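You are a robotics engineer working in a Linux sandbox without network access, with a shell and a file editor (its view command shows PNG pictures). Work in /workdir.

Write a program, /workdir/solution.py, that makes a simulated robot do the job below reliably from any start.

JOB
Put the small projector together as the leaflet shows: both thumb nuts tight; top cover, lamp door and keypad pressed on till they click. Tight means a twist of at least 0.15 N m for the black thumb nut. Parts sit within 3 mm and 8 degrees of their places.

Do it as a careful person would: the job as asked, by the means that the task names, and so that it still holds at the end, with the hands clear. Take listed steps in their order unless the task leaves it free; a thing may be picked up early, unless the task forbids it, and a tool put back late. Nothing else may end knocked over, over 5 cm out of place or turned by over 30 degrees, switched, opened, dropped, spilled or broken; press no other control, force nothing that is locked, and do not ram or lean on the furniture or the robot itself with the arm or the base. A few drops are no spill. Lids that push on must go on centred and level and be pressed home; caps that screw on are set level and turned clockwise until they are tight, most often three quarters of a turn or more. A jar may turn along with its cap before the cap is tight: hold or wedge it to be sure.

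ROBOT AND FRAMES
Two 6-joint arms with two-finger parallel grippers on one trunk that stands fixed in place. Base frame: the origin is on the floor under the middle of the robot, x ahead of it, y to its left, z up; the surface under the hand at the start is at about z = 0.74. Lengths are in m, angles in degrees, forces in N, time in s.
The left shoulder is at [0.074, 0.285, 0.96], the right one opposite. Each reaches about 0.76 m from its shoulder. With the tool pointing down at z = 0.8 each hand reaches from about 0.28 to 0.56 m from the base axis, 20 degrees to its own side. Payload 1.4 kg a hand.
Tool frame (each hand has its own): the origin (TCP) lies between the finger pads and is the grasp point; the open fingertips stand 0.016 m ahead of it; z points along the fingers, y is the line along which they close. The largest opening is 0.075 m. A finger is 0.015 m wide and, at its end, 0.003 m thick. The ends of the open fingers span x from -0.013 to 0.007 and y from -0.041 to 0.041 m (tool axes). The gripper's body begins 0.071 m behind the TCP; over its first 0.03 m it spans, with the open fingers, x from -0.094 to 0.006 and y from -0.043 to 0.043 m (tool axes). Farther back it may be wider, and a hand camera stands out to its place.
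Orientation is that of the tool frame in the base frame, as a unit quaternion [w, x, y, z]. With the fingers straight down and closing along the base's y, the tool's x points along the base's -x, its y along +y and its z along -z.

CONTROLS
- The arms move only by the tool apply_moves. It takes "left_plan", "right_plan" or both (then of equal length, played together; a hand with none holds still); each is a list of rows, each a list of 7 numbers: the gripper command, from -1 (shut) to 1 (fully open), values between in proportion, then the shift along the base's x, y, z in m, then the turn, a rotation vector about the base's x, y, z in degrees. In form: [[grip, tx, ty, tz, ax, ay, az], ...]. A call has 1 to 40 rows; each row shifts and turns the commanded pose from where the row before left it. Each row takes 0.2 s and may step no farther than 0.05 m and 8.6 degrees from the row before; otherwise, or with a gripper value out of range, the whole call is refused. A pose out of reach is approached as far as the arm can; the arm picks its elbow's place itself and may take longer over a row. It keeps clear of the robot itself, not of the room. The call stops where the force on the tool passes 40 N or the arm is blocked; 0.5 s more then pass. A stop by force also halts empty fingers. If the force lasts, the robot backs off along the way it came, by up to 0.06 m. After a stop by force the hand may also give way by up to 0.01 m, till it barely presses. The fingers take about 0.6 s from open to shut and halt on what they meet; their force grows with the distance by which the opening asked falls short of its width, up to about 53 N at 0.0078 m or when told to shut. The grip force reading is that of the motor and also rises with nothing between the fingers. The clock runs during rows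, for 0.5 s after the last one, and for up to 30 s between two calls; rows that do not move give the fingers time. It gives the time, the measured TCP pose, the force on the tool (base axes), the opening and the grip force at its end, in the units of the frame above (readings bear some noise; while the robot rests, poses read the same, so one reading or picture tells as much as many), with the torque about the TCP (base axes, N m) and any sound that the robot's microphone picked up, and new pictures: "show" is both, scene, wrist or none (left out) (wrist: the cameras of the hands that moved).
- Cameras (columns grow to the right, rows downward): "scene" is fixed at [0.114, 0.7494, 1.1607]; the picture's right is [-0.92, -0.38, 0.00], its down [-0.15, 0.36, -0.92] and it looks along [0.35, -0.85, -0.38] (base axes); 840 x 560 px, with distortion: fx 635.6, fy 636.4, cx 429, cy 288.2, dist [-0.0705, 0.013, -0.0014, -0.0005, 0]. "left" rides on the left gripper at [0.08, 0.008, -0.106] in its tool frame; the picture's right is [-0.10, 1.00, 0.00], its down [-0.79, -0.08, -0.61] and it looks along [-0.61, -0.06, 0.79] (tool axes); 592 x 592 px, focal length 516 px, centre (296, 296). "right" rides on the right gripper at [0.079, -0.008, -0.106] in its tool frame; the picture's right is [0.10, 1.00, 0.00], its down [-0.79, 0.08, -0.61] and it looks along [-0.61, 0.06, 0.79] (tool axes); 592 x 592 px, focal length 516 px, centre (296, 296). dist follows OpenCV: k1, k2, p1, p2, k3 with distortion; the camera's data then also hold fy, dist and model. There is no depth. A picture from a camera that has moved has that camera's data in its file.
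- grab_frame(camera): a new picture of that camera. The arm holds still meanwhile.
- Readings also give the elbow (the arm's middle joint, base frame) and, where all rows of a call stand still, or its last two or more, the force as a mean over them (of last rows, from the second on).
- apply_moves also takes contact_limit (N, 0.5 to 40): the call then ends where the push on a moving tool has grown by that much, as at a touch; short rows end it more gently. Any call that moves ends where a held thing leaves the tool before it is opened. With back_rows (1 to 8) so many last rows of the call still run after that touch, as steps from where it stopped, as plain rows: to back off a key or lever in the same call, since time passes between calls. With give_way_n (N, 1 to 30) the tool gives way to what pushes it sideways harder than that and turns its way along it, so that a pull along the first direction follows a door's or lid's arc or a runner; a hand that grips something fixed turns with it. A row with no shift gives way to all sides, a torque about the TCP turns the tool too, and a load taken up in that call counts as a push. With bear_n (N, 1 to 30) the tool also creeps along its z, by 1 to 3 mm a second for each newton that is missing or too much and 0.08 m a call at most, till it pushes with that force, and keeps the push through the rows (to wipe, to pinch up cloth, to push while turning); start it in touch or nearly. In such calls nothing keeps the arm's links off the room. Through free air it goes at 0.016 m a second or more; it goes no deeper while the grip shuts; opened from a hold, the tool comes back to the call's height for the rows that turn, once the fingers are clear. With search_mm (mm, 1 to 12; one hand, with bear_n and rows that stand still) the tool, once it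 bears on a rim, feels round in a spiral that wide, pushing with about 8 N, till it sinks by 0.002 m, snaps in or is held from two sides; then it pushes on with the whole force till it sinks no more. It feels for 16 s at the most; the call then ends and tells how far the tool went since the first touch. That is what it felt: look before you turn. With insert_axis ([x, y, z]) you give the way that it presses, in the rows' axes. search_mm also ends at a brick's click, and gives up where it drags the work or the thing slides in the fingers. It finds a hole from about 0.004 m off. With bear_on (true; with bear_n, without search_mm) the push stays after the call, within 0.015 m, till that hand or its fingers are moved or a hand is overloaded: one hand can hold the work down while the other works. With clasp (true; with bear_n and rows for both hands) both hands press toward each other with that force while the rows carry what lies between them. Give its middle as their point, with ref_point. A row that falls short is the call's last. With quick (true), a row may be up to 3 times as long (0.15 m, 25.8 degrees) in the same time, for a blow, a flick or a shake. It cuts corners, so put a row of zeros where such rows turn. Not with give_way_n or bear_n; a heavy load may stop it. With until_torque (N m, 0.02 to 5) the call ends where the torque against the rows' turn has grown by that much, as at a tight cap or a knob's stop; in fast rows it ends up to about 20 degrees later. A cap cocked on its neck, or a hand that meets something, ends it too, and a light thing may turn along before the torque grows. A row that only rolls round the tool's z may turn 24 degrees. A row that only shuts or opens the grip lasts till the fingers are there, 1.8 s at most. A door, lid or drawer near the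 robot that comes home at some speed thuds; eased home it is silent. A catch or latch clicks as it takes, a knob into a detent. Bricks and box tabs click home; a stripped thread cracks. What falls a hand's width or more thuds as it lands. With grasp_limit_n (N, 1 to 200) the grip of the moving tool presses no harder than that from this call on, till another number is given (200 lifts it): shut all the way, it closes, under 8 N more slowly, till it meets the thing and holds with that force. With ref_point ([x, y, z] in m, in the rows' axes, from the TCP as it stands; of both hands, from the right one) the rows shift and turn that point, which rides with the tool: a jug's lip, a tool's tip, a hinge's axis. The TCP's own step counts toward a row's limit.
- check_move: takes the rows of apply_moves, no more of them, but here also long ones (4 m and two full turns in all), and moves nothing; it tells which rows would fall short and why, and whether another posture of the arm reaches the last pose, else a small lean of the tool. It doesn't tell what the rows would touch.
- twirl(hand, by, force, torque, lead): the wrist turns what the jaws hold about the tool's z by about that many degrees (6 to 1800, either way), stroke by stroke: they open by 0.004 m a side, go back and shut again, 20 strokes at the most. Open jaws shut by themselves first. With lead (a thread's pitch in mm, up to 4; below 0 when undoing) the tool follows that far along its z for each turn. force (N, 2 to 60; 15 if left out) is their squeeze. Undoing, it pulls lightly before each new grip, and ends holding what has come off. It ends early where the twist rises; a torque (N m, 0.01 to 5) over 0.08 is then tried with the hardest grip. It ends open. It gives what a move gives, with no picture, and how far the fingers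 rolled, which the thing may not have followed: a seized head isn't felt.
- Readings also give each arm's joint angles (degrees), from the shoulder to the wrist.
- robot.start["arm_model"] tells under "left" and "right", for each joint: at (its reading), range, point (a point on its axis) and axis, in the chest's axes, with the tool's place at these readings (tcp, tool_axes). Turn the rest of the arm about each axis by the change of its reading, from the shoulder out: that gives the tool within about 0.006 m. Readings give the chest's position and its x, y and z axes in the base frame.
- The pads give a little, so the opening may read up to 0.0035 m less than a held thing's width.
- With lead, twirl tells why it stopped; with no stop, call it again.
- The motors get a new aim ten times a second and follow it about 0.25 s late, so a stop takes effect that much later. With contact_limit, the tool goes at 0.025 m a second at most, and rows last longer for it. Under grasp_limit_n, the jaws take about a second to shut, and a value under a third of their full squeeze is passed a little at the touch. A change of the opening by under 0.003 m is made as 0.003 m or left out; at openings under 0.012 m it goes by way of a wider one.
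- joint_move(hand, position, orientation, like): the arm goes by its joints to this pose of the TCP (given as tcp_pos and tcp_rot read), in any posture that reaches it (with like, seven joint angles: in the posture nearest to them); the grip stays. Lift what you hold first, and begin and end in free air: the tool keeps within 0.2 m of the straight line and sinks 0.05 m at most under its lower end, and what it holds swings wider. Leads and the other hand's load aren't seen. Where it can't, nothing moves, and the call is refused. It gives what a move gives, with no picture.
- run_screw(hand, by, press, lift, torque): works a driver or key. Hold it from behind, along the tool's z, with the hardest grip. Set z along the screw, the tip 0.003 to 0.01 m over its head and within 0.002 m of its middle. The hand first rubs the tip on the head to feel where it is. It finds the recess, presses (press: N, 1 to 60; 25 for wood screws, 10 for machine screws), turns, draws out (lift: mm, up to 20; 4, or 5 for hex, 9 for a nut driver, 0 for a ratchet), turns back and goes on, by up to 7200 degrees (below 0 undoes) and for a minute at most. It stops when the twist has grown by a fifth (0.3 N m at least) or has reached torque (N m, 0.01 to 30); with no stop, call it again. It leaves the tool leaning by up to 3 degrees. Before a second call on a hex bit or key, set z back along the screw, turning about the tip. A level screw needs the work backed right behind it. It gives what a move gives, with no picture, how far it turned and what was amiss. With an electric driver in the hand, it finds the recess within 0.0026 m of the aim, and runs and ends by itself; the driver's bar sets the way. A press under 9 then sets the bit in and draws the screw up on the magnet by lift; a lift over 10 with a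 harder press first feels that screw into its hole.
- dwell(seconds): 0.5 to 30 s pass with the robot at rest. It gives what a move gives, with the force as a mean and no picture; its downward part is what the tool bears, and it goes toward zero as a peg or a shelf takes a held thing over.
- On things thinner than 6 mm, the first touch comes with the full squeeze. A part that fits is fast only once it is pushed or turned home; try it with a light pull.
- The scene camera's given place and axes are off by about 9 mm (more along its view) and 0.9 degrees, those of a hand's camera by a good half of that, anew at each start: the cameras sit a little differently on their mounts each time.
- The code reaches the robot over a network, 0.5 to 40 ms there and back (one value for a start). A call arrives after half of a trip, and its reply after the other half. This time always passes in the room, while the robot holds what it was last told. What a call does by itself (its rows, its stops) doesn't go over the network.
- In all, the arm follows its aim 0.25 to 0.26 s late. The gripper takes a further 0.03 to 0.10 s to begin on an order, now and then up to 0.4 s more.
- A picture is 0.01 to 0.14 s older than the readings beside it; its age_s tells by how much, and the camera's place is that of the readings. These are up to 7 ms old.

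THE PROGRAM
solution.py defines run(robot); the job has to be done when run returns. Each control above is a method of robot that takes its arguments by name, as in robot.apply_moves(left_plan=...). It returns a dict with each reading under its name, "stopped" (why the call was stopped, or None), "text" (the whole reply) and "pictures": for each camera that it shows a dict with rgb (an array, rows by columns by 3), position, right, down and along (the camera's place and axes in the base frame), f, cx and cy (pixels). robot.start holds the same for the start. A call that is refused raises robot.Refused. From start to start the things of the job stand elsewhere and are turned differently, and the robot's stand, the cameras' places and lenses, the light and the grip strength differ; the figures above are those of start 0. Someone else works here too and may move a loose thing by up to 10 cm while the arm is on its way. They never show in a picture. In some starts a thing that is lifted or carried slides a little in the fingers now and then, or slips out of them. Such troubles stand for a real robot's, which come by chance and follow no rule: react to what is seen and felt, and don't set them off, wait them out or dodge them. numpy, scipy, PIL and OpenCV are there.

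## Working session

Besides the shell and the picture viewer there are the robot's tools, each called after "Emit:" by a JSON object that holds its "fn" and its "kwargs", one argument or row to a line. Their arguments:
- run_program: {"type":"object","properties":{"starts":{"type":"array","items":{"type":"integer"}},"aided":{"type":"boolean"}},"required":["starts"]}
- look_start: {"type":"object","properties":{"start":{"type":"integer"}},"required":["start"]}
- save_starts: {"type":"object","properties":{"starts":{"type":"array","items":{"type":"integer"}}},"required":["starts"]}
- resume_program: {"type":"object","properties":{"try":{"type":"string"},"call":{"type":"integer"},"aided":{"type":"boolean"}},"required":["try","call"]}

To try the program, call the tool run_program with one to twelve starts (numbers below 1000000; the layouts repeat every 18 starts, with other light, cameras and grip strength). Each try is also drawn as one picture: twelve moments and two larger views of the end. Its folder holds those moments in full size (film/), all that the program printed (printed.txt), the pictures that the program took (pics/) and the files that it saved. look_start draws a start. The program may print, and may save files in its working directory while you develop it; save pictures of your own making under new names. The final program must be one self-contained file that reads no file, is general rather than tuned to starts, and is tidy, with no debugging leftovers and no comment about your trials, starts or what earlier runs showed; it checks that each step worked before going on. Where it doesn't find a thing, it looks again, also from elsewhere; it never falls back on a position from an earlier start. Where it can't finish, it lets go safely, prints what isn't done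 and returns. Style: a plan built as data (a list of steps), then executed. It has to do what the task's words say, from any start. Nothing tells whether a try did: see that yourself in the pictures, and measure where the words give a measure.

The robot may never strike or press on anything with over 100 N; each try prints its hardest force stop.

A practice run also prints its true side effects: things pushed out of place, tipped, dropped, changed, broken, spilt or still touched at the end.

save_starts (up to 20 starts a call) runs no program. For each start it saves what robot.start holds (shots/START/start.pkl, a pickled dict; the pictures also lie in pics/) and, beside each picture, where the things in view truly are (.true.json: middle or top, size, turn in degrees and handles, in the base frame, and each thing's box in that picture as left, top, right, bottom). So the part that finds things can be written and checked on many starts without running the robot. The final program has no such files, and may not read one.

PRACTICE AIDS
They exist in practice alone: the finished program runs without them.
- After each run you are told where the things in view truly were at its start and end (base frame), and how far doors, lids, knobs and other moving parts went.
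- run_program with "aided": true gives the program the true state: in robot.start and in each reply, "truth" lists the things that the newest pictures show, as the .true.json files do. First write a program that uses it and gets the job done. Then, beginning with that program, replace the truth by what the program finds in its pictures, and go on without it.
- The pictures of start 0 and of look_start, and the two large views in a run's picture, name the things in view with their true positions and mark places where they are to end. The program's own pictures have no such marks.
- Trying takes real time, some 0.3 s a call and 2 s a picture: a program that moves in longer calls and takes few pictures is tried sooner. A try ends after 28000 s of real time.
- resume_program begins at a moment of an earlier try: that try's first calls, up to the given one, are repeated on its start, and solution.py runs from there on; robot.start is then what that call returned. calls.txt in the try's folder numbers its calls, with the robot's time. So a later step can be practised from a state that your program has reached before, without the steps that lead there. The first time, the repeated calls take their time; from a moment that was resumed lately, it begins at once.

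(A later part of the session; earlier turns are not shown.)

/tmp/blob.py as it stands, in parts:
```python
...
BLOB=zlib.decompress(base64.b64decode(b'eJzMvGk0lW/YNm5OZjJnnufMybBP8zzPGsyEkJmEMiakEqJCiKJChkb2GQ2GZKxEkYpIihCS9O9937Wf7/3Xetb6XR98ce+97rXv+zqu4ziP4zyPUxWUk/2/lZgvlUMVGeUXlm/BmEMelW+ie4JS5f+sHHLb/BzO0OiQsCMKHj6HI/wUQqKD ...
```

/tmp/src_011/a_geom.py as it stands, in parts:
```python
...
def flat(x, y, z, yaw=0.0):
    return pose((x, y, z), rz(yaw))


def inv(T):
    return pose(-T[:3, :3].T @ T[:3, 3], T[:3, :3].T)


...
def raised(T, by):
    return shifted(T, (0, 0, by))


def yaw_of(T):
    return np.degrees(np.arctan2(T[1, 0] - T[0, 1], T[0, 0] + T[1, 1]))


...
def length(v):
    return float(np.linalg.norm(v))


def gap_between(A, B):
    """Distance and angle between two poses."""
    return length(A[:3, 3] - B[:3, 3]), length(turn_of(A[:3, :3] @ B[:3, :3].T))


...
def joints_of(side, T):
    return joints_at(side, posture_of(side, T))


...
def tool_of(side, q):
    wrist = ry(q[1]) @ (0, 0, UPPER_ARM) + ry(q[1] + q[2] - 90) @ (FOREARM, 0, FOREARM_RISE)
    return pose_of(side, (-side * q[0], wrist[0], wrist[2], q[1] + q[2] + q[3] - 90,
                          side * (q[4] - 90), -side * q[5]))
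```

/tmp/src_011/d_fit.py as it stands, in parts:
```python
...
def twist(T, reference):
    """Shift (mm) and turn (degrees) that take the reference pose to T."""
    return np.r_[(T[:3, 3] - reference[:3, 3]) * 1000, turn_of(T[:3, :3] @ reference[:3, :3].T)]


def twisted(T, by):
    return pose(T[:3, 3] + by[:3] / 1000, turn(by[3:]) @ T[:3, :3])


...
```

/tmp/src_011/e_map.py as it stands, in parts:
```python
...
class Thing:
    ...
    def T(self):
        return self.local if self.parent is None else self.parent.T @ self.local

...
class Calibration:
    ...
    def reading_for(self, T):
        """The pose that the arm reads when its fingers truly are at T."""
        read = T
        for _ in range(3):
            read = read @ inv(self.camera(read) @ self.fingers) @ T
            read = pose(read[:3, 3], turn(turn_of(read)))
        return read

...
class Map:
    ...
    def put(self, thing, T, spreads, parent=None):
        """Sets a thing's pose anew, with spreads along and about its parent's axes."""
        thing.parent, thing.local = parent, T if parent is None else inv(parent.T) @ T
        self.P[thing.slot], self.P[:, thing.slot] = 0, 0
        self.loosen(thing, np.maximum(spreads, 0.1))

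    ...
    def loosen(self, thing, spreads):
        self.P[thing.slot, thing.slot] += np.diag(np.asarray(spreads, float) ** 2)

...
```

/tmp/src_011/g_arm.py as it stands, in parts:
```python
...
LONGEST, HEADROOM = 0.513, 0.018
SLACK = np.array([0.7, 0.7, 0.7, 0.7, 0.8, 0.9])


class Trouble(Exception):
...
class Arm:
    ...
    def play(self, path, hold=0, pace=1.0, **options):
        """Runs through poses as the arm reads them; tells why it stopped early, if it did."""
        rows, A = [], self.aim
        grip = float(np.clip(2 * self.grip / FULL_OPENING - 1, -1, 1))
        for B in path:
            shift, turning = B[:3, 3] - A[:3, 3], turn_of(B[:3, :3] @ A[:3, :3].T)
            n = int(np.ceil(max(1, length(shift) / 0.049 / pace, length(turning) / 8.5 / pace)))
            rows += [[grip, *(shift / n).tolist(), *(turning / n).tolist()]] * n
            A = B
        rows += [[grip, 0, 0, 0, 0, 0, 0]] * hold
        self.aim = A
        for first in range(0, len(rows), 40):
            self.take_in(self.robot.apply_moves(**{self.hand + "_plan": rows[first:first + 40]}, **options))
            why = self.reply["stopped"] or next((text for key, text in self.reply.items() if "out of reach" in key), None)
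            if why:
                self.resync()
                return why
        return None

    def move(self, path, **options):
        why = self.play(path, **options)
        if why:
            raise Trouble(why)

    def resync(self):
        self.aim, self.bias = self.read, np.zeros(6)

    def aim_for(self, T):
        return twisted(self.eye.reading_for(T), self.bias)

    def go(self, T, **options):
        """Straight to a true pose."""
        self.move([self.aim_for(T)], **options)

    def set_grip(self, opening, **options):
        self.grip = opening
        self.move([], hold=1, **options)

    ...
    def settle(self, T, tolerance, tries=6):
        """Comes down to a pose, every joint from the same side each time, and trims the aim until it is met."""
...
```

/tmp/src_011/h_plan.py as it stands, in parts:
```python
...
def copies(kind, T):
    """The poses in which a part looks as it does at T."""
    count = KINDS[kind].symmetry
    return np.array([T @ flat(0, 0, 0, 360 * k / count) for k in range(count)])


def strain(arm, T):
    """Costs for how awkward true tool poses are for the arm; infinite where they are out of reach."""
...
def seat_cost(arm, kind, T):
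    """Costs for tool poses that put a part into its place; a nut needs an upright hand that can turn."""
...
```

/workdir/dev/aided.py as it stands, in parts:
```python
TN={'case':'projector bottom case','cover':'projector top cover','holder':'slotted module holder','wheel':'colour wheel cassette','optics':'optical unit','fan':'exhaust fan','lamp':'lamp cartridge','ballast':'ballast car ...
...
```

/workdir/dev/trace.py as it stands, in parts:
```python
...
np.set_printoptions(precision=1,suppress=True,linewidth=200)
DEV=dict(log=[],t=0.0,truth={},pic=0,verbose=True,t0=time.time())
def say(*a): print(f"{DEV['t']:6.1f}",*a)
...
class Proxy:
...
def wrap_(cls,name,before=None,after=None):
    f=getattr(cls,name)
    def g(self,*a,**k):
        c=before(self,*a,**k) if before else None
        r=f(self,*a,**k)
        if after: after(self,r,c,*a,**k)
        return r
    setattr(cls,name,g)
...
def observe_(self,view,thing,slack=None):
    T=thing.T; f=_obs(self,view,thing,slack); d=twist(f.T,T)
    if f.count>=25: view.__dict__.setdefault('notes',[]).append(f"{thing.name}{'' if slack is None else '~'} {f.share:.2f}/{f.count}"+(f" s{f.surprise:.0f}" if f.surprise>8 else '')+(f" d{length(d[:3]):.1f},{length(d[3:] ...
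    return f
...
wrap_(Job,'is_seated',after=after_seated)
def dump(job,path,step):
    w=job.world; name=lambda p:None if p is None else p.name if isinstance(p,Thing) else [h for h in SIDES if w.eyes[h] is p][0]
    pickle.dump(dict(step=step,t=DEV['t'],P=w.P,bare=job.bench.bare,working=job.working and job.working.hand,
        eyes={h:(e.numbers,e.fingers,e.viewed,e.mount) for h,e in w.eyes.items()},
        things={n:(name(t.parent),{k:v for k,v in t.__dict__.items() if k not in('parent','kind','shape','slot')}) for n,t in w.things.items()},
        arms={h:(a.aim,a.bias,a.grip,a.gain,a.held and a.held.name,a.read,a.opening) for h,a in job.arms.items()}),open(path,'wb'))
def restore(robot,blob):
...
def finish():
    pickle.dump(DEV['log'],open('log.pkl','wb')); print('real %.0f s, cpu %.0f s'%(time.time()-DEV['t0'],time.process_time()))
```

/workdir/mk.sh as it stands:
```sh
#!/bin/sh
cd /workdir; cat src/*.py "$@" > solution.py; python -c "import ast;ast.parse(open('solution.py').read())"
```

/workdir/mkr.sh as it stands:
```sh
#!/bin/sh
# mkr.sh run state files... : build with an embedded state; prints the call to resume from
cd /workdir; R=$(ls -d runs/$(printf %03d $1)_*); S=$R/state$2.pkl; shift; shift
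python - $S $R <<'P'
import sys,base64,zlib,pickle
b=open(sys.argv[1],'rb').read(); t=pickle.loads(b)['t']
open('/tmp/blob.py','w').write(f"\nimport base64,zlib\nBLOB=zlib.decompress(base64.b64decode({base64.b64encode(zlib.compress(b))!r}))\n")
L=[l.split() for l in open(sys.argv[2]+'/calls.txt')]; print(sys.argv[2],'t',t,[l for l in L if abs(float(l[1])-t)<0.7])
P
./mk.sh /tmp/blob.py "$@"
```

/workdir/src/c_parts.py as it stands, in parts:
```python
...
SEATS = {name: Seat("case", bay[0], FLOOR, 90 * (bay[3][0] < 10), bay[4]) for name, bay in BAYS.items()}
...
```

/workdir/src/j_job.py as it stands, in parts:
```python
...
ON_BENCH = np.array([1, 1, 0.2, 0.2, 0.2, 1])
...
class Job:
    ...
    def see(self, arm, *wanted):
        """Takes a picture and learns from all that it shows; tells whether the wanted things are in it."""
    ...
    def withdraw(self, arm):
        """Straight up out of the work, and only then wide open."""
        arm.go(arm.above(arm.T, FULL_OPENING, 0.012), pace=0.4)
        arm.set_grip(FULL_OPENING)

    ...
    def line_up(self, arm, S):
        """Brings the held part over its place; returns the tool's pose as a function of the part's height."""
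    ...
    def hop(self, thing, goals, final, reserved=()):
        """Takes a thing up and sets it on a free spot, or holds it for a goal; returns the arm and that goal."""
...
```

View /workdir/runs/012_start10/film.png

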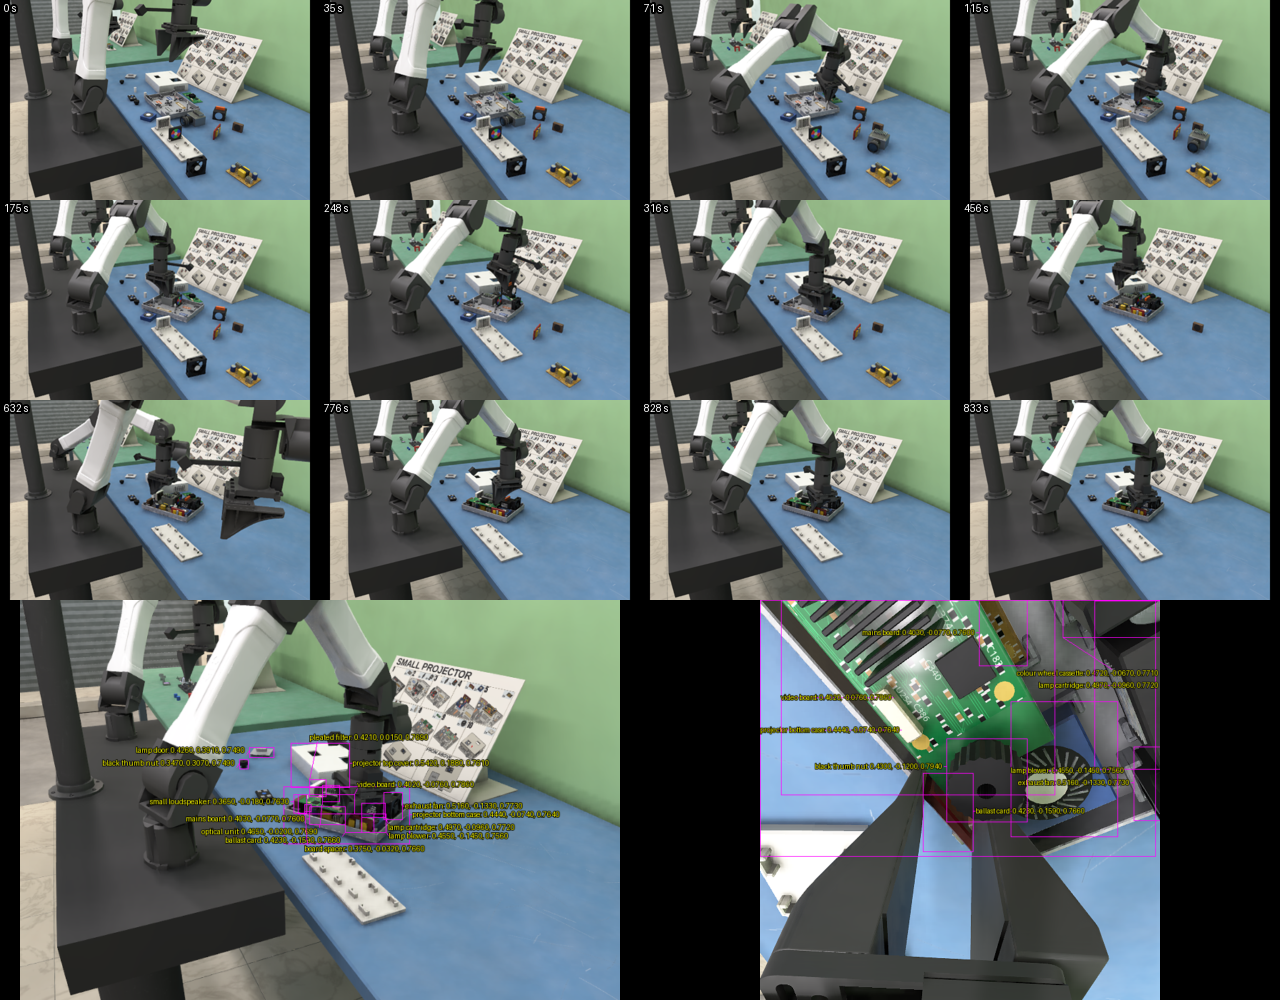

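```bash
cd /workdir
cat > dev/e10.py <<'E'
def nuts_truth(job):
    tr=job.robot.grab_frame(camera='scene')['truth']; c=[t for t in tr if t['name']==TN['case']][0]
    n=[t for t in tr if t['name']==TN['nut'] and t['centre'][2]>.77]
    say('   T case',c['centre'][:2],c['yaw'],'nut',[(t['centre'],t['yaw'],t['tilt'],t['foot_top_z']) for t in n])
def swing(arm,T):
    a=np.arange(-200,201,5); ok=np.array([strain(arm,T@flat(0,0,0,x)) for x in a])<3.5; i=j=40
    while i>0 and ok[i-1]: i-=1
    while j<80 and ok[j+1]: j+=1
    return a[i],a[j]
def run(robot):
    robot=Proxy(robot); job,_=restore(robot,BLOB); w=job.world
    try:
        for n in('spacer 1','spacer 2','video'): w[n].local[2,3]+=.001
        t=w['nut 1']; seat=SEATS['nut 1']; case=w['case']; goal=None
        while goal is None: arm,goal=job.hop(t,lambda:copies('nut',case.T@seat.S),lambda a,P:seat_cost(a,'nut',P))
        S=min(copies('nut',seat.S),key=lambda S:gap_between(case.T@S,goal)[1]); h=arm.hand
        G=inv(t.local); lo,hi=swing(arm,case.T@S@G); say('swing',lo,hi); S=S@flat(0,0,0,-lo); span=min(hi-lo,180)
        goal=job.line_up(arm,S)
        arm.go(goal(0.002),pace=.06); say('down',twist(arm.T,goal(0)),arm.reply[h+'_contact_force'])
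        G=inv(t.local); z=.0054; stops=0
        at=lambda a,z:raised(case.T@S@flat(0,0,0,-a),z)@G
        for k in range(12):
            for a0 in range(0,span,60):
                why=arm.play([arm.aim_for(at(a,z-.003)) for a in np.arange(a0+7.5,min(a0+60,span)+1,7.5)],until_torque=0.2)
                a=-yaw_of(inv(case.T@S)@arm.T@inv(G))%360
                say('  turn %.1f'%a,twist(arm.T,at(a,0)),arm.reply[h+'_contact_force'],arm.reply[h+'_wrist_torque'],'%.1f'%(arm.opening*1000))
                if why: stops+=1; break
            z=twist(arm.T,at(a,0))[2]/1000
            arm.set_grip(.042); arm.held=None; w.put(t,raised(case.T@S,z),np.array([.3,.3,2,.3,.3,1]),case); w.loosen(case,ON_BENCH*(3,3,0,0,0,2))
            arm.resync(); arm.move([arm.aim_for(at(x,z+.004)) for x in np.linspace(a,0,int(a/8)+2)])
            job.see(arm,case,t); z=(t.local-S)[2,3]; say('z seen %.1f'%(z*1000)); nuts_truth(job)
            if stops>=3: break
            arm.settle(at(0,z),1.0,3); arm.set_grip(0.0,grasp_limit_n=30)
    except Exception: traceback.print_exc(file=__import__('sys').stdout)
    finally: finish()
E
sed -i "s/if f.count>=25: view/if f.count>=25 and (DEV['verbose'] or not thing.fitted): view/; s/verbose=True/verbose=False/" dev/trace.py
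./mkr.sh 11 13 dev/trace.py dev/aided.py dev/e10.py
```

```text
runs/011_start10 t 736.4 [['459', '736.4', 's', 'apply_moves'], ['460', '736.4', 's', 'grab_frame'], ['461', '736.9', 's', 'grab_frame']]
```

Emit:
{"fn": "resume_program", "kwargs": {
  "try": "runs/011_start10",
  "call": 460,
  "aided": true
}}

```text
start 10: the program ran to its end; ended at 1000 s after 146 calls; force stops 0; side effects: mini nut0 is still touched; picture: runs/013_start10/film.png
truly, at the start (base frame, m): projector bottom case middle [0.445, -0.05, 0.764], turned -90.0 degrees; optical unit middle [0.444, -0.214, 0.761], turned -88.0 degrees; colour wheel cassette middle [0.331, -0.294, 0.771], turned 0.0 degrees; lamp cartridge middle [0.568, -0.22, 0.764], turned 42.0 degrees; exhaust fan middle [0.305, -0.457, 0.765], turned -8.0 degrees; lamp blower middle [0.318, -0.109, 0.748], turned -55.0 degrees; ballast card middle [0.474, -0.324, 0.758], turned 32.0 degrees; mains board middle [0.414, -0.52, 0.752], turned 99.0 degrees; small loudspeaker middle [0.563, -0.328, 0.755], turned -65.0 degrees; pleated filter middle [0.33, -0.21, 0.769], turned 0.0 degrees; video board middle [0.579, -0.006, 0.748], turned 85.0 degrees; board spacer middle [0.387, 0.088, 0.752], turned 98.0 degrees; board spacer middle [0.369, 0.167, 0.752], turned -121.0 degrees; black thumb nut middle [0.323, 0.031, 0.749], turned 172.0 degrees; black thumb nut middle [0.347, 0.307, 0.749], turned 65.0 degrees; projector top cover middle [0.542, 0.188, 0.761], turned 85.0 degrees
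truly, at the end (base frame, m): projector bottom case middle [0.444, -0.082, 0.764], turned 122.0 degrees; optical unit middle [0.466, -0.027, 0.769], turned 122.0 degrees; colour wheel cassette middle [0.472, -0.074, 0.771], turned -148.0 degrees; lamp cartridge middle [0.498, -0.103, 0.772], turned 122.0 degrees; exhaust fan middle [0.517, -0.141, 0.773], turned -148.0 degrees; lamp blower middle [0.456, -0.153, 0.756], turned 32.0 degrees; ballast card middle [0.423, -0.166, 0.766], turned 122.0 degrees; mains board middle [0.404, -0.084, 0.76], turned -58.0 degrees; small loudspeaker middle [0.366, -0.025, 0.763], turned -148.0 degrees; pleated filter middle [0.422, 0.008, 0.769], turned -148.0 degrees; video board middle [0.403, -0.084, 0.786], turned -58.0 degrees; board spacer middle [0.431, -0.127, 0.766], turned -175.0 degrees; board spacer middle [0.375, -0.04, 0.766], turned -117.0 degrees; black thumb nut middle [0.43, -0.127, 0.789], turned -143.0 degrees; black thumb nut middle [0.347, 0.307, 0.749], turned 65.0 degrees; projector top cover middle [0.542, 0.188, 0.761], turned 85.0 degrees
 20.7
 916.1     see#11 case 0.56/326 d0.3,0.4 | nut 1 0.52/148 d2.3,0.1
 916.1 z seen 1.8
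 916.1    T case [0.441, -0.078] 120.0 nut [([0.425, -0.123, 0.791], -146.0, 0, [0.782, 0.8])]
 920.1     settled [-0.5 -0.6 -0.1 -0.2  0.4  0. ] 4s
 921.6     closed 20.7 28.3
 924.6   turn 59.4 [-1.  -1.2 -0.2 -0.1 -0.4 -0. ] [-6.0, -4.0, -0.7] [0.19, -0.2, 0.06] 20.7
 926.9   turn 119.5 [-1.9 -0.3 -0.2 -0.3 -0.2 -0. ] [-7.1, -3.9, 1.3] [0.02, -0.26, 0.06] 20.7
 929.0   turn 179.3 [-1.2  0.   0.1 -0.3  0.1 -0. ] [3.2, 2.1, 2.7] [-0.07, 0.19, 0.06] 20.7
 935.3     see#12 case 0.56/288 d1.1,0.0 | nut 1 0.60/150 d1.3,0.0
 935.3 z seen 1.5
 935.3    T case [0.441, -0.078] 120.0 nut [([0.425, -0.123, 0.791], 34.0, 0, [0.782, 0.8])]
 938.9     settled [ 0.  -0.3  0.5  0.1  0.2  0.2] 4s
 940.6     closed 20.7 27.1
 943.2   turn 59.6 [-0.4 -0.8 -1.8  0.1 -0.3 -0. ] [-6.9, -4.0, -1.1] [0.18, -0.26, 0.1] 20.7
 945.3   turn 119.4 [ 0.7 -1.  -1.7  0.1 -0.9 -0. ] [-0.6, 0.4, 0.3] [-0.19, -0.04, 0.07] 20.7
 947.6   turn 179.7 [ 0.3 -1.5 -2.3 -0.2 -1.  -0. ] [-3.9, -2.4, 0.8] [-0.2, 0.02, 0.15] 20.7
 953.9     see#13 case 0.55/309 d1.7,0.3 | nut 1 0.50/149 d3.3,0.1 REJ | nut 1~ 0.51/147 d2.5,1.4 REJ
 953.9 z seen -2.3
 953.9    T case [0.441, -0.078] 120.0 nut [([0.425, -0.123, 0.79], -146.0, 0, [0.781, 0.799])]
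 959.2     settled [ 0.7 -0.2  1.1 -0.2  0.  -0.3] 5s
 960.9     closed 20.7 27.5
 963.1   turn 59.3 [-1.1 -0.1 -4.7  0.1  0.4  0. ] [-0.1, -0.2, 0.9] [-0.05, 0.1, 0.1] 20.7
 965.2   turn 118.9 [-1.  -0.6 -4.5  0.3  0.4  0. ] [0.4, 0.8, -0.3] [-0.09, -0.04, 0.08] 20.7
 967.4   turn 179.4 [-0.7 -0.3 -4.7  0.9  0.6  0. ] [1.4, -0.1, 2.1] [-0.21, 0.27, 0.06] 20.7
 973.7     see#14 case 0.54/338 d1.7,0.1 | nut 1 0.59/144 d5.0,0.1
 973.7 z seen 0.3
 973.7    T case [0.441, -0.078] 120.0 nut [([0.425, -0.123, 0.79], 34.0, 0, [0.781, 0.799])]
 978.9     settled [-0.4  0.1 -0.1  0.4  0.3 -0.2] 5s
 980.4     closed 20.7 27.9
 983.1   turn 59.2 [ 3.   0.8 -0.7  0.4 -1.1 -0. ] [-6.0, -4.1, 0.7] [0.18, -0.15, 0.07] 20.7
 985.3   turn 119.0 [ 5.9 -0.9 -0.9 -0.2 -2.2 -0. ] [-3.5, -1.9, 0.2] [0.06, 0.14, 0.08] 20.7
 987.8   turn 177.9 [ 5.8 -3.7 -1.  -1.3 -2.2 -0. ] [0.8, -0.5, 1.6] [0.14, -0.15, 0.22] 20.7
 994.1     see#15 case 0.61/318 d3.8,2.4 | nut 1 0.50/148 d0.9,0.1
 994.1 z seen -0.1
 994.1    T case [0.444, -0.082] 122.0 nut [([0.43, -0.127, 0.789], -143.0, 0, [0.78, 0.798])]
 997.9     settled [ 0.8  0.4  0.4  0.1 -0.1 -0.3] 4s
 999.6     closed 20.7 27.8
real 415 s, cpu 14 s
```

```bash
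cd /workdir; grep -E "T case|turn|z seen|swing|down|!" runs/013_start10/printed.txt | cut -c1-150 | head -52
```

```text
 747.7 swing -160 75
 768.2 down [ 0.7  0.   6.2  0.2 -0.   0.1] [-0.2, 2.0, 2.3]
 770.8   turn 59.2 [ 0.1 -0.4  3.8  0.1 -0.7 -0. ] [-3.2, -1.5, -1.6] [-0.07, 0.09, 0.08] 20.7
 773.0   turn 119.3 [ 0.2 -0.5  3.4 -0.1 -1.2 -0. ] [-4.7, -2.3, 0.6] [0.08, 0.04, 0.1] 20.7
 775.1   turn 179.2 [ 1.  -0.7  3.7 -0.5 -1.2  0. ] [7.7, 5.1, 1.5] [-0.31, 0.25, 0.01] 20.7
 781.5 z seen 4.1
 781.5    T case [0.441, -0.078] 120.0 nut [([0.425, -0.123, 0.794], 32.0, 0, [0.785, 0.803])]
 788.3   turn 60.0 [-0.8 -0.1  2.9 -0.6 -0.2  0. ] [1.3, 0.7, 0.9] [0.07, -0.14, 0.07] 20.7
 790.4   turn 119.9 [-0.6 -0.7  2.8 -0.6  0.   0. ] [-5.2, -2.2, 2.6] [-0.06, -0.06, 0.08] 20.7
 792.6   turn 179.7 [-0.4 -0.4  2.9 -0.1  0.5  0. ] [1.8, 1.4, 4.1] [-0.17, -0.05, 0.08] 20.7
 798.9 z seen 4.1
 798.9    T case [0.441, -0.078] 120.0 nut [([0.425, -0.123, 0.793], -147.0, 0, [0.784, 0.802])]
 808.5   turn 59.3 [-0.6 -0.9  0.8  0.   0.2  0. ] [-2.0, -0.8, 0.3] [0.11, 0.07, 0.08] 20.7
 810.6   turn 119.4 [-1.4 -0.2  0.8  0.2  0.5  0. ] [-4.0, -2.4, -0.2] [0.18, -0.04, 0.1] 20.7
 812.8   turn 179.4 [-0.6  0.4  0.9  0.4  0.6  0. ] [0.9, 0.0, 1.5] [0.22, -0.09, 0.1] 20.7
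 819.1 z seen 3.6
 819.1    T case [0.441, -0.078] 120.0 nut [([0.425, -0.123, 0.793], 33.0, 0, [0.784, 0.802])]
 825.6   turn 59.8 [ 0.1 -2.1  0.2 -0.3 -0.4 -0. ] [-5.1, -3.4, 0.8] [0.09, 0.02, 0.08] 20.7
 827.9   turn 120.0 [-0.5 -1.8 -0.1 -0.5 -0.3 -0. ] [-5.9, -3.0, 1.4] [0.14, 0.0, 0.08] 20.7
 830.0   turn 180.3 [ 0.  -1.3  0.3  0.   0.2  0. ] [4.4, 1.1, 1.8] [-0.25, 0.15, 0.07] 20.7
 836.3 z seen 3.3
 836.3    T case [0.441, -0.078] 120.0 nut [([0.425, -0.123, 0.793], -147.0, 0, [0.784, 0.802])]
 844.6   turn 59.3 [-0.8 -0.3  1.3 -0.  -0.3 -0. ] [-5.2, -4.4, 1.6] [0.24, -0.05, 0.08] 20.7
 846.7   turn 119.4 [-0.5 -0.8  1.  -0.1 -0.5 -0. ] [-4.6, -3.3, 2.3] [0.11, 0.13, 0.09] 20.7
 848.9   turn 179.5 [-0.4 -0.7  1.3 -0.2 -0.5 -0. ] [3.2, 1.3, 2.5] [-0.19, 0.12, 0.08] 20.7
 855.2 z seen 3.0
 855.2    T case [0.441, -0.078] 120.0 nut [([0.425, -0.123, 0.792], 33.0, 0, [0.783, 0.801])]
 863.1   turn 59.3 [-0.2 -0.1  2.2  0.1 -0.3 -0. ] [-3.1, -1.9, 0.7] [-0.11, -0.21, 0.08] 20.7
 865.3   turn 119.2 [ 0.5 -0.9  2.5 -0.2 -0.6 -0. ] [-2.0, -1.0, 0.3] [-0.09, 0.07, 0.09] 20.7
 867.5   turn 179.2 [-0.   0.4  2.4 -0.4 -0.5 -0. ] [1.4, -0.9, 0.5] [0.01, 0.03, 0.1] 20.7
 873.8 z seen 2.2
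 873.8    T case [0.441, -0.078] 120.0 nut [([0.425, -0.123, 0.792], -146.0, 0, [0.783, 0.801])]
 883.8   turn 59.3 [-1.6 -0.4 -0.4 -0.2  0.6  0. ] [-5.5, -4.4, 2.2] [0.19, -0.03, 0.08] 20.7
 885.9   turn 119.3 [-0.8 -0.4 -0.4  0.4  1.2  0. ] [-5.0, -2.1, 0.9] [0.06, -0.12, 0.07] 20.7
 888.1   turn 179.5 [-1.   0.5 -0.   1.2  1.6  0. ] [4.9, 0.7, 2.0] [0.04, 0.17, 0.09] 20.7
 894.4 z seen 2.2
 894.4    T case [0.441, -0.078] 120.0 nut [([0.425, -0.123, 0.791], 33.0, 0, [0.782, 0.8])]
 905.1   turn 59.2 [-1.4 -0.  -0.8 -0.6 -0.2 -0. ] [-4.5, -4.5, 2.8] [0.21, 0.16, 0.11] 20.7
 907.4   turn 119.3 [-1.4 -0.9 -0.5 -0.6  0.3 -0. ] [-3.4, -2.2, 1.0] [0.15, 0.08, 0.01] 20.7
 909.5   turn 179.3 [-1.2  0.2 -0.4 -0.9  0.7 -0. ] [3.0, 1.4, 2.4] [0.08, -0.07, 0.07] 20.7
 916.1 z seen 1.8
 916.1    T case [0.441, -0.078] 120.0 nut [([0.425, -0.123, 0.791], -146.0, 0, [0.782, 0.8])]
 924.6   turn 59.4 [-1.  -1.2 -0.2 -0.1 -0.4 -0. ] [-6.0, -4.0, -0.7] [0.19, -0.2, 0.06] 20.7
 926.9   turn 119.5 [-1.9 -0.3 -0.2 -0.3 -0.2 -0. ] [-7.1, -3.9, 1.3] [0.02, -0.26, 0.06] 20.7
 929.0   turn 179.3 [-1.2  0.   0.1 -0.3  0.1 -0. ] [3.2, 2.1, 2.7] [-0.07, 0.19, 0.06] 20.7
 935.3 z seen 1.5
 935.3    T case [0.441, -0.078] 120.0 nut [([0.425, -0.123, 0.791], 34.0, 0, [0.782, 0.8])]
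 943.2   turn 59.6 [-0.4 -0.8 -1.8  0.1 -0.3 -0. ] [-6.9, -4.0, -1.1] [0.18, -0.26, 0.1] 20.7
 945.3   turn 119.4 [ 0.7 -1.  -1.7  0.1 -0.9 -0. ] [-0.6, 0.4, 0.3] [-0.19, -0.04, 0.07] 20.7
 947.6   turn 179.7 [ 0.3 -1.5 -2.3 -0.2 -1.  -0. ] [-3.9, -2.4, 0.8] [-0.2, 0.02, 0.15] 20.7
 953.9 z seen -2.3
 953.9    T case [0.441, -0.078] 120.0 nut [([0.425, -0.123, 0.79], -146.0, 0, [0.781, 0.799])]
```

```bash
cd /workdir
python - <<'E'
import re
p='src/g_arm.py'; s=open(p).read()
s=s.replace('''SLACK = np.array([0.7, 0.7, 0.7, 0.7, 0.8, 0.9])
''','''SLACK = np.array([0.7, 0.7, 0.7, 0.7, 0.8, 0.9])
STIFFNESS = np.radians([80, 80, 80, 10, 10, 10])
''')
s=s.replace('''    def aim_for(self, T):
        return twisted(self.eye.reading_for(T), self.bias)
''','''    def aim_for(self, T, push=0.0):
        """What to command so that the soft joints hold the tool at T while it pushes straight down."""
        aim = twisted(self.eye.reading_for(T), self.bias)
        q = joints_of(self.side, aim)
        here = tool_of(self.side, q)
        levers = np.array([(tool_of(self.side, q + step) - here)[2, 3] for step in np.eye(6) * 0.1]) / np.radians(0.1)
        return tool_of(self.side, q - push * levers / STIFFNESS) @ inv(here) @ aim
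''')
s=s.replace("n = int(np.ceil(max(1, length(shift) / 0.049 / pace, length(turning) / 8.5 / pace)))","n = int(np.ceil(max(1, length(shift) / 0.049 / pace, length(turning) / 8.5 / pace)))")
open(p,'w').write(s)
p='dev/trace.py'; s=open(p).read()
s=s.replace("def dump(job","""def after_play(a,r,c,path,*x,**k): DEV.setdefault('moves',[]).append(dict(t=DEV['t'],side=a.side,before=c,aim=path[-1] if path else c[0],prev=path[-2] if len(path)>1 else c[0],read=a.read,F=a.reply[a.hand+'_contact_force'],M=a.reply[a.hand+'_wrist_torque'],why=r,held=a.held and a.held.name,opening=a.opening))
wrap_(Arm,'play',before=lambda a,*x,**k:(a.aim,a.read),after=after_play)
def dump(job""",1)
s=s.replace("pickle.dump(DEV['log'],open('log.pkl','wb'));","pickle.dump(DEV['log'],open('log.pkl','wb')); pickle.dump(DEV.get('moves'),open('moves.pkl','wb'));")
open(p,'w').write(s)
E
cat > dev/e11.py <<'E'
def nuts_truth(job):
    tr=job.robot.grab_frame(camera='scene')['truth']; c=[t for t in tr if t['name']==TN['case']][0]
    n=[t for t in tr if t['name']==TN['nut'] and t['centre'][2]>.77]
    say('   T case',c['centre'][:2],c['yaw'],'nut',[(t['yaw'],t['foot_top_z'][0]) for t in n])
def swing(arm,T):
    a=np.arange(-240,241,5); ok=np.array([strain(arm,T@flat(0,0,0,x)) for x in a])<3.5; i=j=48
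    while i>0 and ok[i-1]: i-=1
    while j<96 and ok[j+1]: j+=1
    return a[i]+5,a[j]-5
def run(robot):
    robot=Proxy(robot); job,_=restore(robot,BLOB); w=job.world
    try:
        for n in('spacer 1','spacer 2','video'): w[n].local[2,3]+=.001
        t=w['nut 1']; seat=SEATS['nut 1']; case=w['case']; goal=None
        while goal is None: arm,goal=job.hop(t,lambda:copies('nut',case.T@seat.S),lambda a,P:seat_cost(a,'nut',P))
        S=min(copies('nut',seat.S),key=lambda S:gap_between(case.T@S,goal)[1]); h=arm.hand
        G=inv(t.local); lo,hi=swing(arm,case.T@S@G); say('swing',lo,hi); S=S@flat(0,0,0,-lo); span=hi-lo
        goal=job.line_up(arm,S)
        arm.go(goal(0.002),pace=.06); say('down',twist(arm.T,goal(0)),arm.reply[h+'_contact_force'])
        G=inv(t.local); z=.0054
        at=lambda a,z:raised(case.T@S@flat(0,0,0,-a),z)@G
        def show(tag):
            a=-yaw_of(inv(case.T@S)@arm.T@inv(G))%360
            say(tag,'a %.1f'%a,twist(arm.T,at(a,z)),arm.reply[h+'_contact_force'],arm.reply[h+'_wrist_torque'],'%.1f'%(arm.opening*1000),arm.reply[h+'_grasp_force']); return a
        def back(a):
            arm.bias[:]=0; arm.go(at(a,z+.002)); arm.set_grip(.042); arm.held=None; w.put(t,raised(case.T@S,z),np.array([.3,.3,.5,.3,.3,1]),case)
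            arm.move([arm.aim_for(at(x,z+.002)) for x in np.linspace(a,0,int(a/20)+2)],pace=3,quick=True); show('  back')
        def regrip(f):
            arm.settle(at(0,z),1.5,2); say('  bias',arm.bias); arm.set_grip(0.0,grasp_limit_n=f); arm.bias[:]=0
        for k in range(13):
            push=(0,5,8)[min(k,2)]; step=(8,8,8,12,12,16,16,8,8,8,8,8,8)[k]
            arm.move([arm.aim_for(at(0,z),push)],pace=.3)
            if k<3: show('  pushed %d'%push)
            why=arm.play([arm.aim_for(at(a,z),push) for a in np.linspace(0,span,int(span/step)+2)[1:]],until_torque=0.2,pace=3 if step>8 else 1,quick=step>8)
            a=show('  turned'); z-=a/360*.0008
            if why: break
            back(a)
            if k%3==2: w.loosen(case,ON_BENCH*(2,2,0,0,0,1)); job.see(arm,case); nuts_truth(job)
            regrip(15)
        nuts_truth(job); back(a); w.loosen(case,ON_BENCH*(2,2,0,0,0,2)); job.see(arm,case); dump(job,'state21.pkl',21)
        for f,push in((8,0),(15,0),(15,10),(25,12),(53,15)):
            regrip(f); arm.move([arm.aim_for(at(0,z),push)],pace=.3); show('  F %d push %d'%(f,push))
            for a in(3,6,10,15,22,30):
                arm.play([arm.aim_for(at(a,z),push)],pace=.3); show('   cmd %d'%a)
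            nuts_truth(job); back(a); w.loosen(case,ON_BENCH*(8,8,0,0,0,8)); job.see(arm,case)
        job.withdraw(arm)
    except Exception: traceback.print_exc(file=__import__('sys').stdout)
    finally: finish()
E
./mkr.sh 11 13 dev/trace.py dev/aided.py dev/e11.py
```

```text
runs/011_start10 t 736.4 [['459', '736.4', 's', 'apply_moves'], ['460', '736.4', 's', 'grab_frame'], ['461', '736.9', 's', 'grab_frame']]
```

Emit:
{"fn": "resume_program", "kwargs": {
  "try": "runs/011_start10",
  "call": 460,
  "aided": true
}}

```text
start 10: the program ran to its end; ended at 946 s after 124 calls; force stops 0; side effects: none; picture: runs/014_start10/film.png
truly, at the start (base frame, m): projector bottom case middle [0.445, -0.05, 0.764], turned -90.0 degrees; optical unit middle [0.444, -0.214, 0.761], turned -88.0 degrees; colour wheel cassette middle [0.331, -0.294, 0.771], turned 0.0 degrees; lamp cartridge middle [0.568, -0.22, 0.764], turned 42.0 degrees; exhaust fan middle [0.305, -0.457, 0.765], turned -8.0 degrees; lamp blower middle [0.318, -0.109, 0.748], turned -55.0 degrees; ballast card middle [0.474, -0.324, 0.758], turned 32.0 degrees; mains board middle [0.414, -0.52, 0.752], turned 99.0 degrees; small loudspeaker middle [0.563, -0.328, 0.755], turned -65.0 degrees; pleated filter middle [0.33, -0.21, 0.769], turned 0.0 degrees; video board middle [0.579, -0.006, 0.748], turned 85.0 degrees; board spacer middle [0.387, 0.088, 0.752], turned 98.0 degrees; board spacer middle [0.369, 0.167, 0.752], turned -121.0 degrees; black thumb nut middle [0.323, 0.031, 0.749], turned 172.0 degrees; black thumb nut middle [0.347, 0.307, 0.749], turned 65.0 degrees; projector top cover middle [0.542, 0.188, 0.761], turned 85.0 degrees
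truly, at the end (base frame, m): projector bottom case middle [0.432, -0.09, 0.764], turned 140.0 degrees; optical unit middle [0.436, -0.032, 0.769], turned 140.0 degrees; colour wheel cassette middle [0.457, -0.074, 0.771], turned -131.0 degrees; lamp cartridge middle [0.49, -0.094, 0.772], turned 140.0 degrees; exhaust fan middle [0.519, -0.124, 0.773], turned -130.0 degrees; lamp blower middle [0.465, -0.154, 0.756], turned 50.0 degrees; ballast card middle [0.437, -0.176, 0.766], turned 140.0 degrees; mains board middle [0.394, -0.104, 0.76], turned -40.0 degrees; small loudspeaker middle [0.34, -0.059, 0.763], turned -130.0 degrees; pleated filter middle [0.383, -0.011, 0.769], turned -130.0 degrees; video board middle [0.393, -0.104, 0.786], turned -40.0 degrees; board spacer middle [0.433, -0.137, 0.766], turned -157.0 degrees; board spacer middle [0.354, -0.071, 0.766], turned -101.0 degrees; black thumb nut middle [0.433, -0.137, 0.789], turned -74.0 degrees; black thumb nut middle [0.347, 0.307, 0.749], turned 65.0 degrees; projector top cover middle [0.542, 0.188, 0.761], turned 85.0 degrees
[(-40.0, 0.781)]
 926.5   back a 0.3 [-0.1  0.1 -2.2  0.3  0.3 -0. ] [5.0, 3.8, -2.4] [-0.1, 0.05, -0.1] 42.6 0.0
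 926.5     see#7 case 0.04/235 d3.5,1.1 REJ | case~ 0.04/173 s10 d18.1,2.5 REJ | nut 1 0.09/145 d6.6,2.0 REJ
 930.8     settled [-0.6  0.4  0.  -0.2  0.1  0.3] 4s
 930.8   bias [-2.3 -0.8 -1.2 -0.6  0.3  0.4]
 933.4     closed 16.8 11.7
 934.1   F 8 push 0 a 0.4 [-3.3 -3.7 -2.1 -0.4  1.   0. ] [2.1, 2.7, -0.6] [-0.1, 0.01, -0.01] 16.8 11.6
 935.0    cmd 3 a 3.2 [-3.2 -3.5 -2.5 -0.2  1.   0. ] [-7.8, -3.8, -0.4] [0.03, -0.17, -0.01] 16.2 9.5
 936.0    cmd 6 a 5.9 [-3.4 -1.9 -2.1  0.1  0.9  0. ] [-1.7, -1.4, 1.0] [-0.03, 0.03, 0.04] 16.2 8.1
 936.9    cmd 10 a 10.3 [-3.  -1.2 -2.4  0.2  0.9  0. ] [-2.4, -1.8, -0.4] [-0.05, -0.04, 0.05] 16.0 7.5
 937.9    cmd 15 a 14.9 [-2.3 -0.6 -2.5  0.6  0.6 -0. ] [-3.6, -1.2, 1.1] [-0.05, -0.05, 0.03] 16.0 7.5
 939.0    cmd 22 a 22.0 [-1.   1.  -2.5  0.9 -0.1 -0. ] [-2.2, -1.7, 0.1] [-0.03, -0.01, 0.04] 16.0 7.0
 941.0       ! apply_moves {} {'stopped': 'stopped in row 4 (right hand): the held thing left the tool; the commanded pose is now the measured one', 'stopped in row 4 (right hand)': 'the held thing left the tool; the commanded pose is now the measured one'}
 941.0    cmd 30 a 30.0 [-0.4  4.6 -1.5  1.5  0.1 -0. ] [0.5, 0.2, 0.8] [-0.02, 0.01, -0.01] 0.0 43.5
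 941.0    T case [0.432, -0.09] 140.0 nut [(-67.0, 0.78)]
 944.1   back a 0.0 [-0.7  1.6 -0.6  0.1  0.3 -0. ] [3.0, 2.2, -0.5] [0.04, 0.06, -0.08] 42.3 0.0
 944.1     see#8 case 0.05/171 d20.6,0.9 REJ | case~ 0.06/169 d22.2,0.3 REJ | nut 1 0.17/129 d0.5,0.4 REJ
 946.1       ! apply_moves {} {'right hand out of reach, approached as far as the arm can': 'row 2 (row 2: joint 6 at its end (1 is at the shoulder); short by 0.003 m and 3.0 degrees)'}
Traceback (most recent call last):
  File "solution.py", line 1812, in run
    regrip(f); arm.move([arm.aim_for(at(0,z),push)],pace=.3); show('  F %d push %d'%(f,push))
    ~~~~~~^^^
  File "solution.py", line 1799, in regrip
    arm.settle(at(0,z),1.5,2); say('  bias',arm.bias); arm.set_grip(0.0,grasp_limit_n=f); arm.bias[:]=0
    ~~~~~~~~~~^^^^^^^^^^^^^^^
  File "solution.py", line 1675, in g
    r=f(self,*a,**k)
  File "solution.py", line 1116, in settle
    self.move(run_in + [goal])
    ~~~~~~~~~^^^^^^^^^^^^^^^^^
  File "solution.py", line 1028, in move
    raise Trouble(why)
<run_path>.Trouble: row 2 (row 2: joint 6 at its end (1 is at the shoulder); short by 0.003 m and 3.0 degrees)
real 376 s, cpu 9 s
```

```bash
cd /workdir; grep -vE "see#|settled|closed" runs/014_start10/printed.txt | cut -c1-170 | head -62
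```

```text
 736.4   PICK nut 1 right at [323.3  31.8] tilt -0 w 23
 744.0     descended [-0.6  1.4 -0.7  0.1  0.2 -0. ]
 746.1 swing -155 70
 767.4 down [-0.3  1.2  6.1  0.  -0.   0.2] [3.2, 1.3, 2.3]
 768.1   pushed 0 a 359.9 [ 0.1 -0.4  0.8  0.   0.2  0. ] [-0.7, 0.0, 0.4] [0.03, 0.02, 0.0] 21.3 25.9
 775.0   turned a 224.8 [-0.5 -1.  -2.  -0.6  0.1  0. ] [1.8, 1.3, 0.8] [-0.04, -0.18, 0.05] 20.7 27.6
 779.9   back a 0.3 [  3.8  -0.8 -13.3   0.3   0.4  -0. ] [-0.1, 1.2, -0.2] [-0.04, -0.06, -0.11] 41.7 0.2
 783.0   bias [-3.2 -0.5 11.3 -0.4  0.1  0.2]
 786.0   pushed 5 a 359.9 [-1.  -0.3 -3.2  0.2  0.4 -0. ] [-4.2, -1.4, 10.3] [0.0, 0.01, 0.01] 21.0 15.2
 792.5   turned a 224.4 [-0.4 -1.6 -3.8 -0.2  0.9  0. ] [2.5, 1.0, 11.3] [-0.21, 0.11, 0.11] 21.0 15.0
 797.5   back a 0.3 [  3.1  -0.8 -11.9   0.4   0.5  -0. ] [5.6, 4.0, -1.1] [-0.07, -0.03, -0.09] 42.0 0.1
 800.5   bias [-2.8 -2.  10.5 -0.6  0.2  0.1]
 803.8   pushed 8 a 0.0 [-1.5  0.5 -5.4  0.2  0.7  0. ] [-2.5, -1.3, 12.9] [0.07, 0.09, 0.04] 21.0 15.8
 810.2   turned a 224.1 [-1.3 -0.3 -6.3  0.   1.   0. ] [1.2, 0.6, 12.9] [-0.21, 0.09, 0.07] 21.0 15.2
 815.0   back a 0.4 [  3.7  -0.4 -13.    0.3   0.3  -0. ] [4.8, 3.4, -0.1] [-0.02, 0.05, -0.09] 42.0 0.7
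 815.0    T case [0.441, -0.078] 120.0 nut [(-107.0, 0.784)]
 819.2   bias [-2.4 -1.4 12.8 -0.4  0.1 -0.1]
 826.8   turned a 224.3 [-0.9 -1.1 -4.2 -0.5  1.   0. ] [1.9, -0.1, 12.0] [-0.03, -0.04, 0.1] 21.0 15.3
 831.7   back a 0.4 [  3.6   0.5 -11.7   0.3  -0.   -0. ] [4.4, 2.9, -1.5] [-0.03, 0.06, -0.07] 42.0 0.2
 834.8   bias [-1.6 -1.2 12.7 -0.3 -0.2  0.2]
 843.0   turned a 224.2 [-0.1 -2.3 -5.9 -0.6  1.1  0. ] [-3.0, -1.6, 11.4] [-0.16, -0.09, 0.11] 21.0 15.3
 847.9   back a 0.2 [  2.6   2.7 -11.8   0.4   0.2  -0. ] [4.3, 2.7, -0.8] [0.04, 0.07, -0.07] 42.0 0.5
 851.0   bias [-3.3 -3.  11.6 -0.7  0.1  0.1]
 857.8   turned a 224.2 [-0.8 -1.  -6.7 -0.7  0.7  0. ] [0.6, -1.1, 13.3] [-0.17, -0.01, 0.1] 21.0 15.0
 862.8   back a 359.9 [  0.7   5.7 -10.7   1.1   0.7  -0. ] [4.4, 3.8, 0.3] [-0.04, 0.12, -0.12] 42.0 1.4
 862.8    T case [0.441, -0.078] 120.0 nut [(-61.0, 0.782)]
 866.8   bias [-3.1 -2.4 10.8 -0.6  0.1 -0. ]
 873.8   turned a 224.6 [-0.7 -0.8 -6.8 -0.3  0.9  0. ] [3.4, 1.4, 12.3] [-0.21, 0.21, 0.06] 21.0 14.6
 878.6   back a 359.9 [ -0.3   6.4 -10.6   1.3   0.9  -0. ] [-2.7, -0.5, 1.1] [-0.04, -0.01, -0.08] 42.0 0.5
 881.7   bias [-2.5 -1.8 12.  -0.6  0.2 -0. ]
 891.3   turned a 224.1 [-1.4  1.4 -7.  -0.3  0.9  0. ] [0.1, 0.6, 12.8] [-0.15, 0.04, 0.09] 21.0 9.4
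 896.2   back a 359.3 [-1.   9.8 -9.5  1.8  0.9 -0. ] [-4.0, 0.4, 0.9] [0.02, 0.01, -0.1] 42.0 0.1
 899.2   bias [-1.8 -3.3 10.3 -0.6  0.1  0.1]
 909.1   turned a 224.6 [-1.  -0.4 -8.3 -0.3  1.3  0. ] [3.8, 0.4, 11.9] [-0.08, 0.32, 0.1] 21.3 12.5
 914.0   back a 3.0 [11.8 11.1 -7.7  3.3 -1.9 -0. ] [-1.4, 1.1, 2.6] [0.24, -0.04, -0.71] 42.0 0.1
 914.0    T case [0.444, -0.08] 135.0 nut [(-2.0, 0.781)]
 918.4   bias [-12.5 -15.3  15.   -4.6   2.1   2.1]
 923.7       ! apply_moves {'until_torque': 0.2, 'quick': False} {'stopped': 'stopped in row 4 (right hand): the held thing left the tool; the commanded pose is now the m
 923.7   turned a 24.7 [-1.1  3.7 -8.6  0.3  0.3 -0. ] [-4.1, -2.8, 2.2] [0.0, -0.01, -0.03] 10.1 2.8
 923.7    T case [0.432, -0.089] 140.0 nut [(-40.0, 0.781)]
 926.5   back a 0.3 [-0.1  0.1 -2.2  0.3  0.3 -0. ] [5.0, 3.8, -2.4] [-0.1, 0.05, -0.1] 42.6 0.0
 930.8   bias [-2.3 -0.8 -1.2 -0.6  0.3  0.4]
 934.1   F 8 push 0 a 0.4 [-3.3 -3.7 -2.1 -0.4  1.   0. ] [2.1, 2.7, -0.6] [-0.1, 0.01, -0.01] 16.8 11.6
 935.0    cmd 3 a 3.2 [-3.2 -3.5 -2.5 -0.2  1.   0. ] [-7.8, -3.8, -0.4] [0.03, -0.17, -0.01] 16.2 9.5
 936.0    cmd 6 a 5.9 [-3.4 -1.9 -2.1  0.1  0.9  0. ] [-1.7, -1.4, 1.0] [-0.03, 0.03, 0.04] 16.2 8.1
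 936.9    cmd 10 a 10.3 [-3.  -1.2 -2.4  0.2  0.9  0. ] [-2.4, -1.8, -0.4] [-0.05, -0.04, 0.05] 16.0 7.5
 937.9    cmd 15 a 14.9 [-2.3 -0.6 -2.5  0.6  0.6 -0. ] [-3.6, -1.2, 1.1] [-0.05, -0.05, 0.03] 16.0 7.5
 939.0    cmd 22 a 22.0 [-1.   1.  -2.5  0.9 -0.1 -0. ] [-2.2, -1.7, 0.1] [-0.03, -0.01, 0.04] 16.0 7.0
 941.0       ! apply_moves {} {'stopped': 'stopped in row 4 (right hand): the held thing left the tool; the commanded pose is now the measured one', 'stopped in row 4 (ri
 941.0    cmd 30 a 30.0 [-0.4  4.6 -1.5  1.5  0.1 -0. ] [0.5, 0.2, 0.8] [-0.02, 0.01, -0.01] 0.0 43.5
 941.0    T case [0.432, -0.09] 140.0 nut [(-67.0, 0.78)]
 944.1   back a 0.0 [-0.7  1.6 -0.6  0.1  0.3 -0. ] [3.0, 2.2, -0.5] [0.04, 0.06, -0.08] 42.3 0.0
 946.1       ! apply_moves {} {'right hand out of reach, approached as far as the arm can': 'row 2 (row 2: joint 6 at its end (1 is at the shoulder); short by 0.003 m and
Traceback (most recent call last):
  File "solution.py", line 1812, in run
    regrip(f); arm.move([arm.aim_for(at(0,z),push)],pace=.3); show('  F %d push %d'%(f,push))
    ~~~~~~^^^
  File "solution.py", line 1799, in regrip
    arm.settle(at(0,z),1.5,2); say('  bias',arm.bias); arm.set_grip(0.0,grasp_limit_n=f); arm.bias[:]=0
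    ~~~~~~~~~~^^^^^^^^^^^^^^^
  File "solution.py", line 1675, in g
    r=f(self,*a,**k)
```

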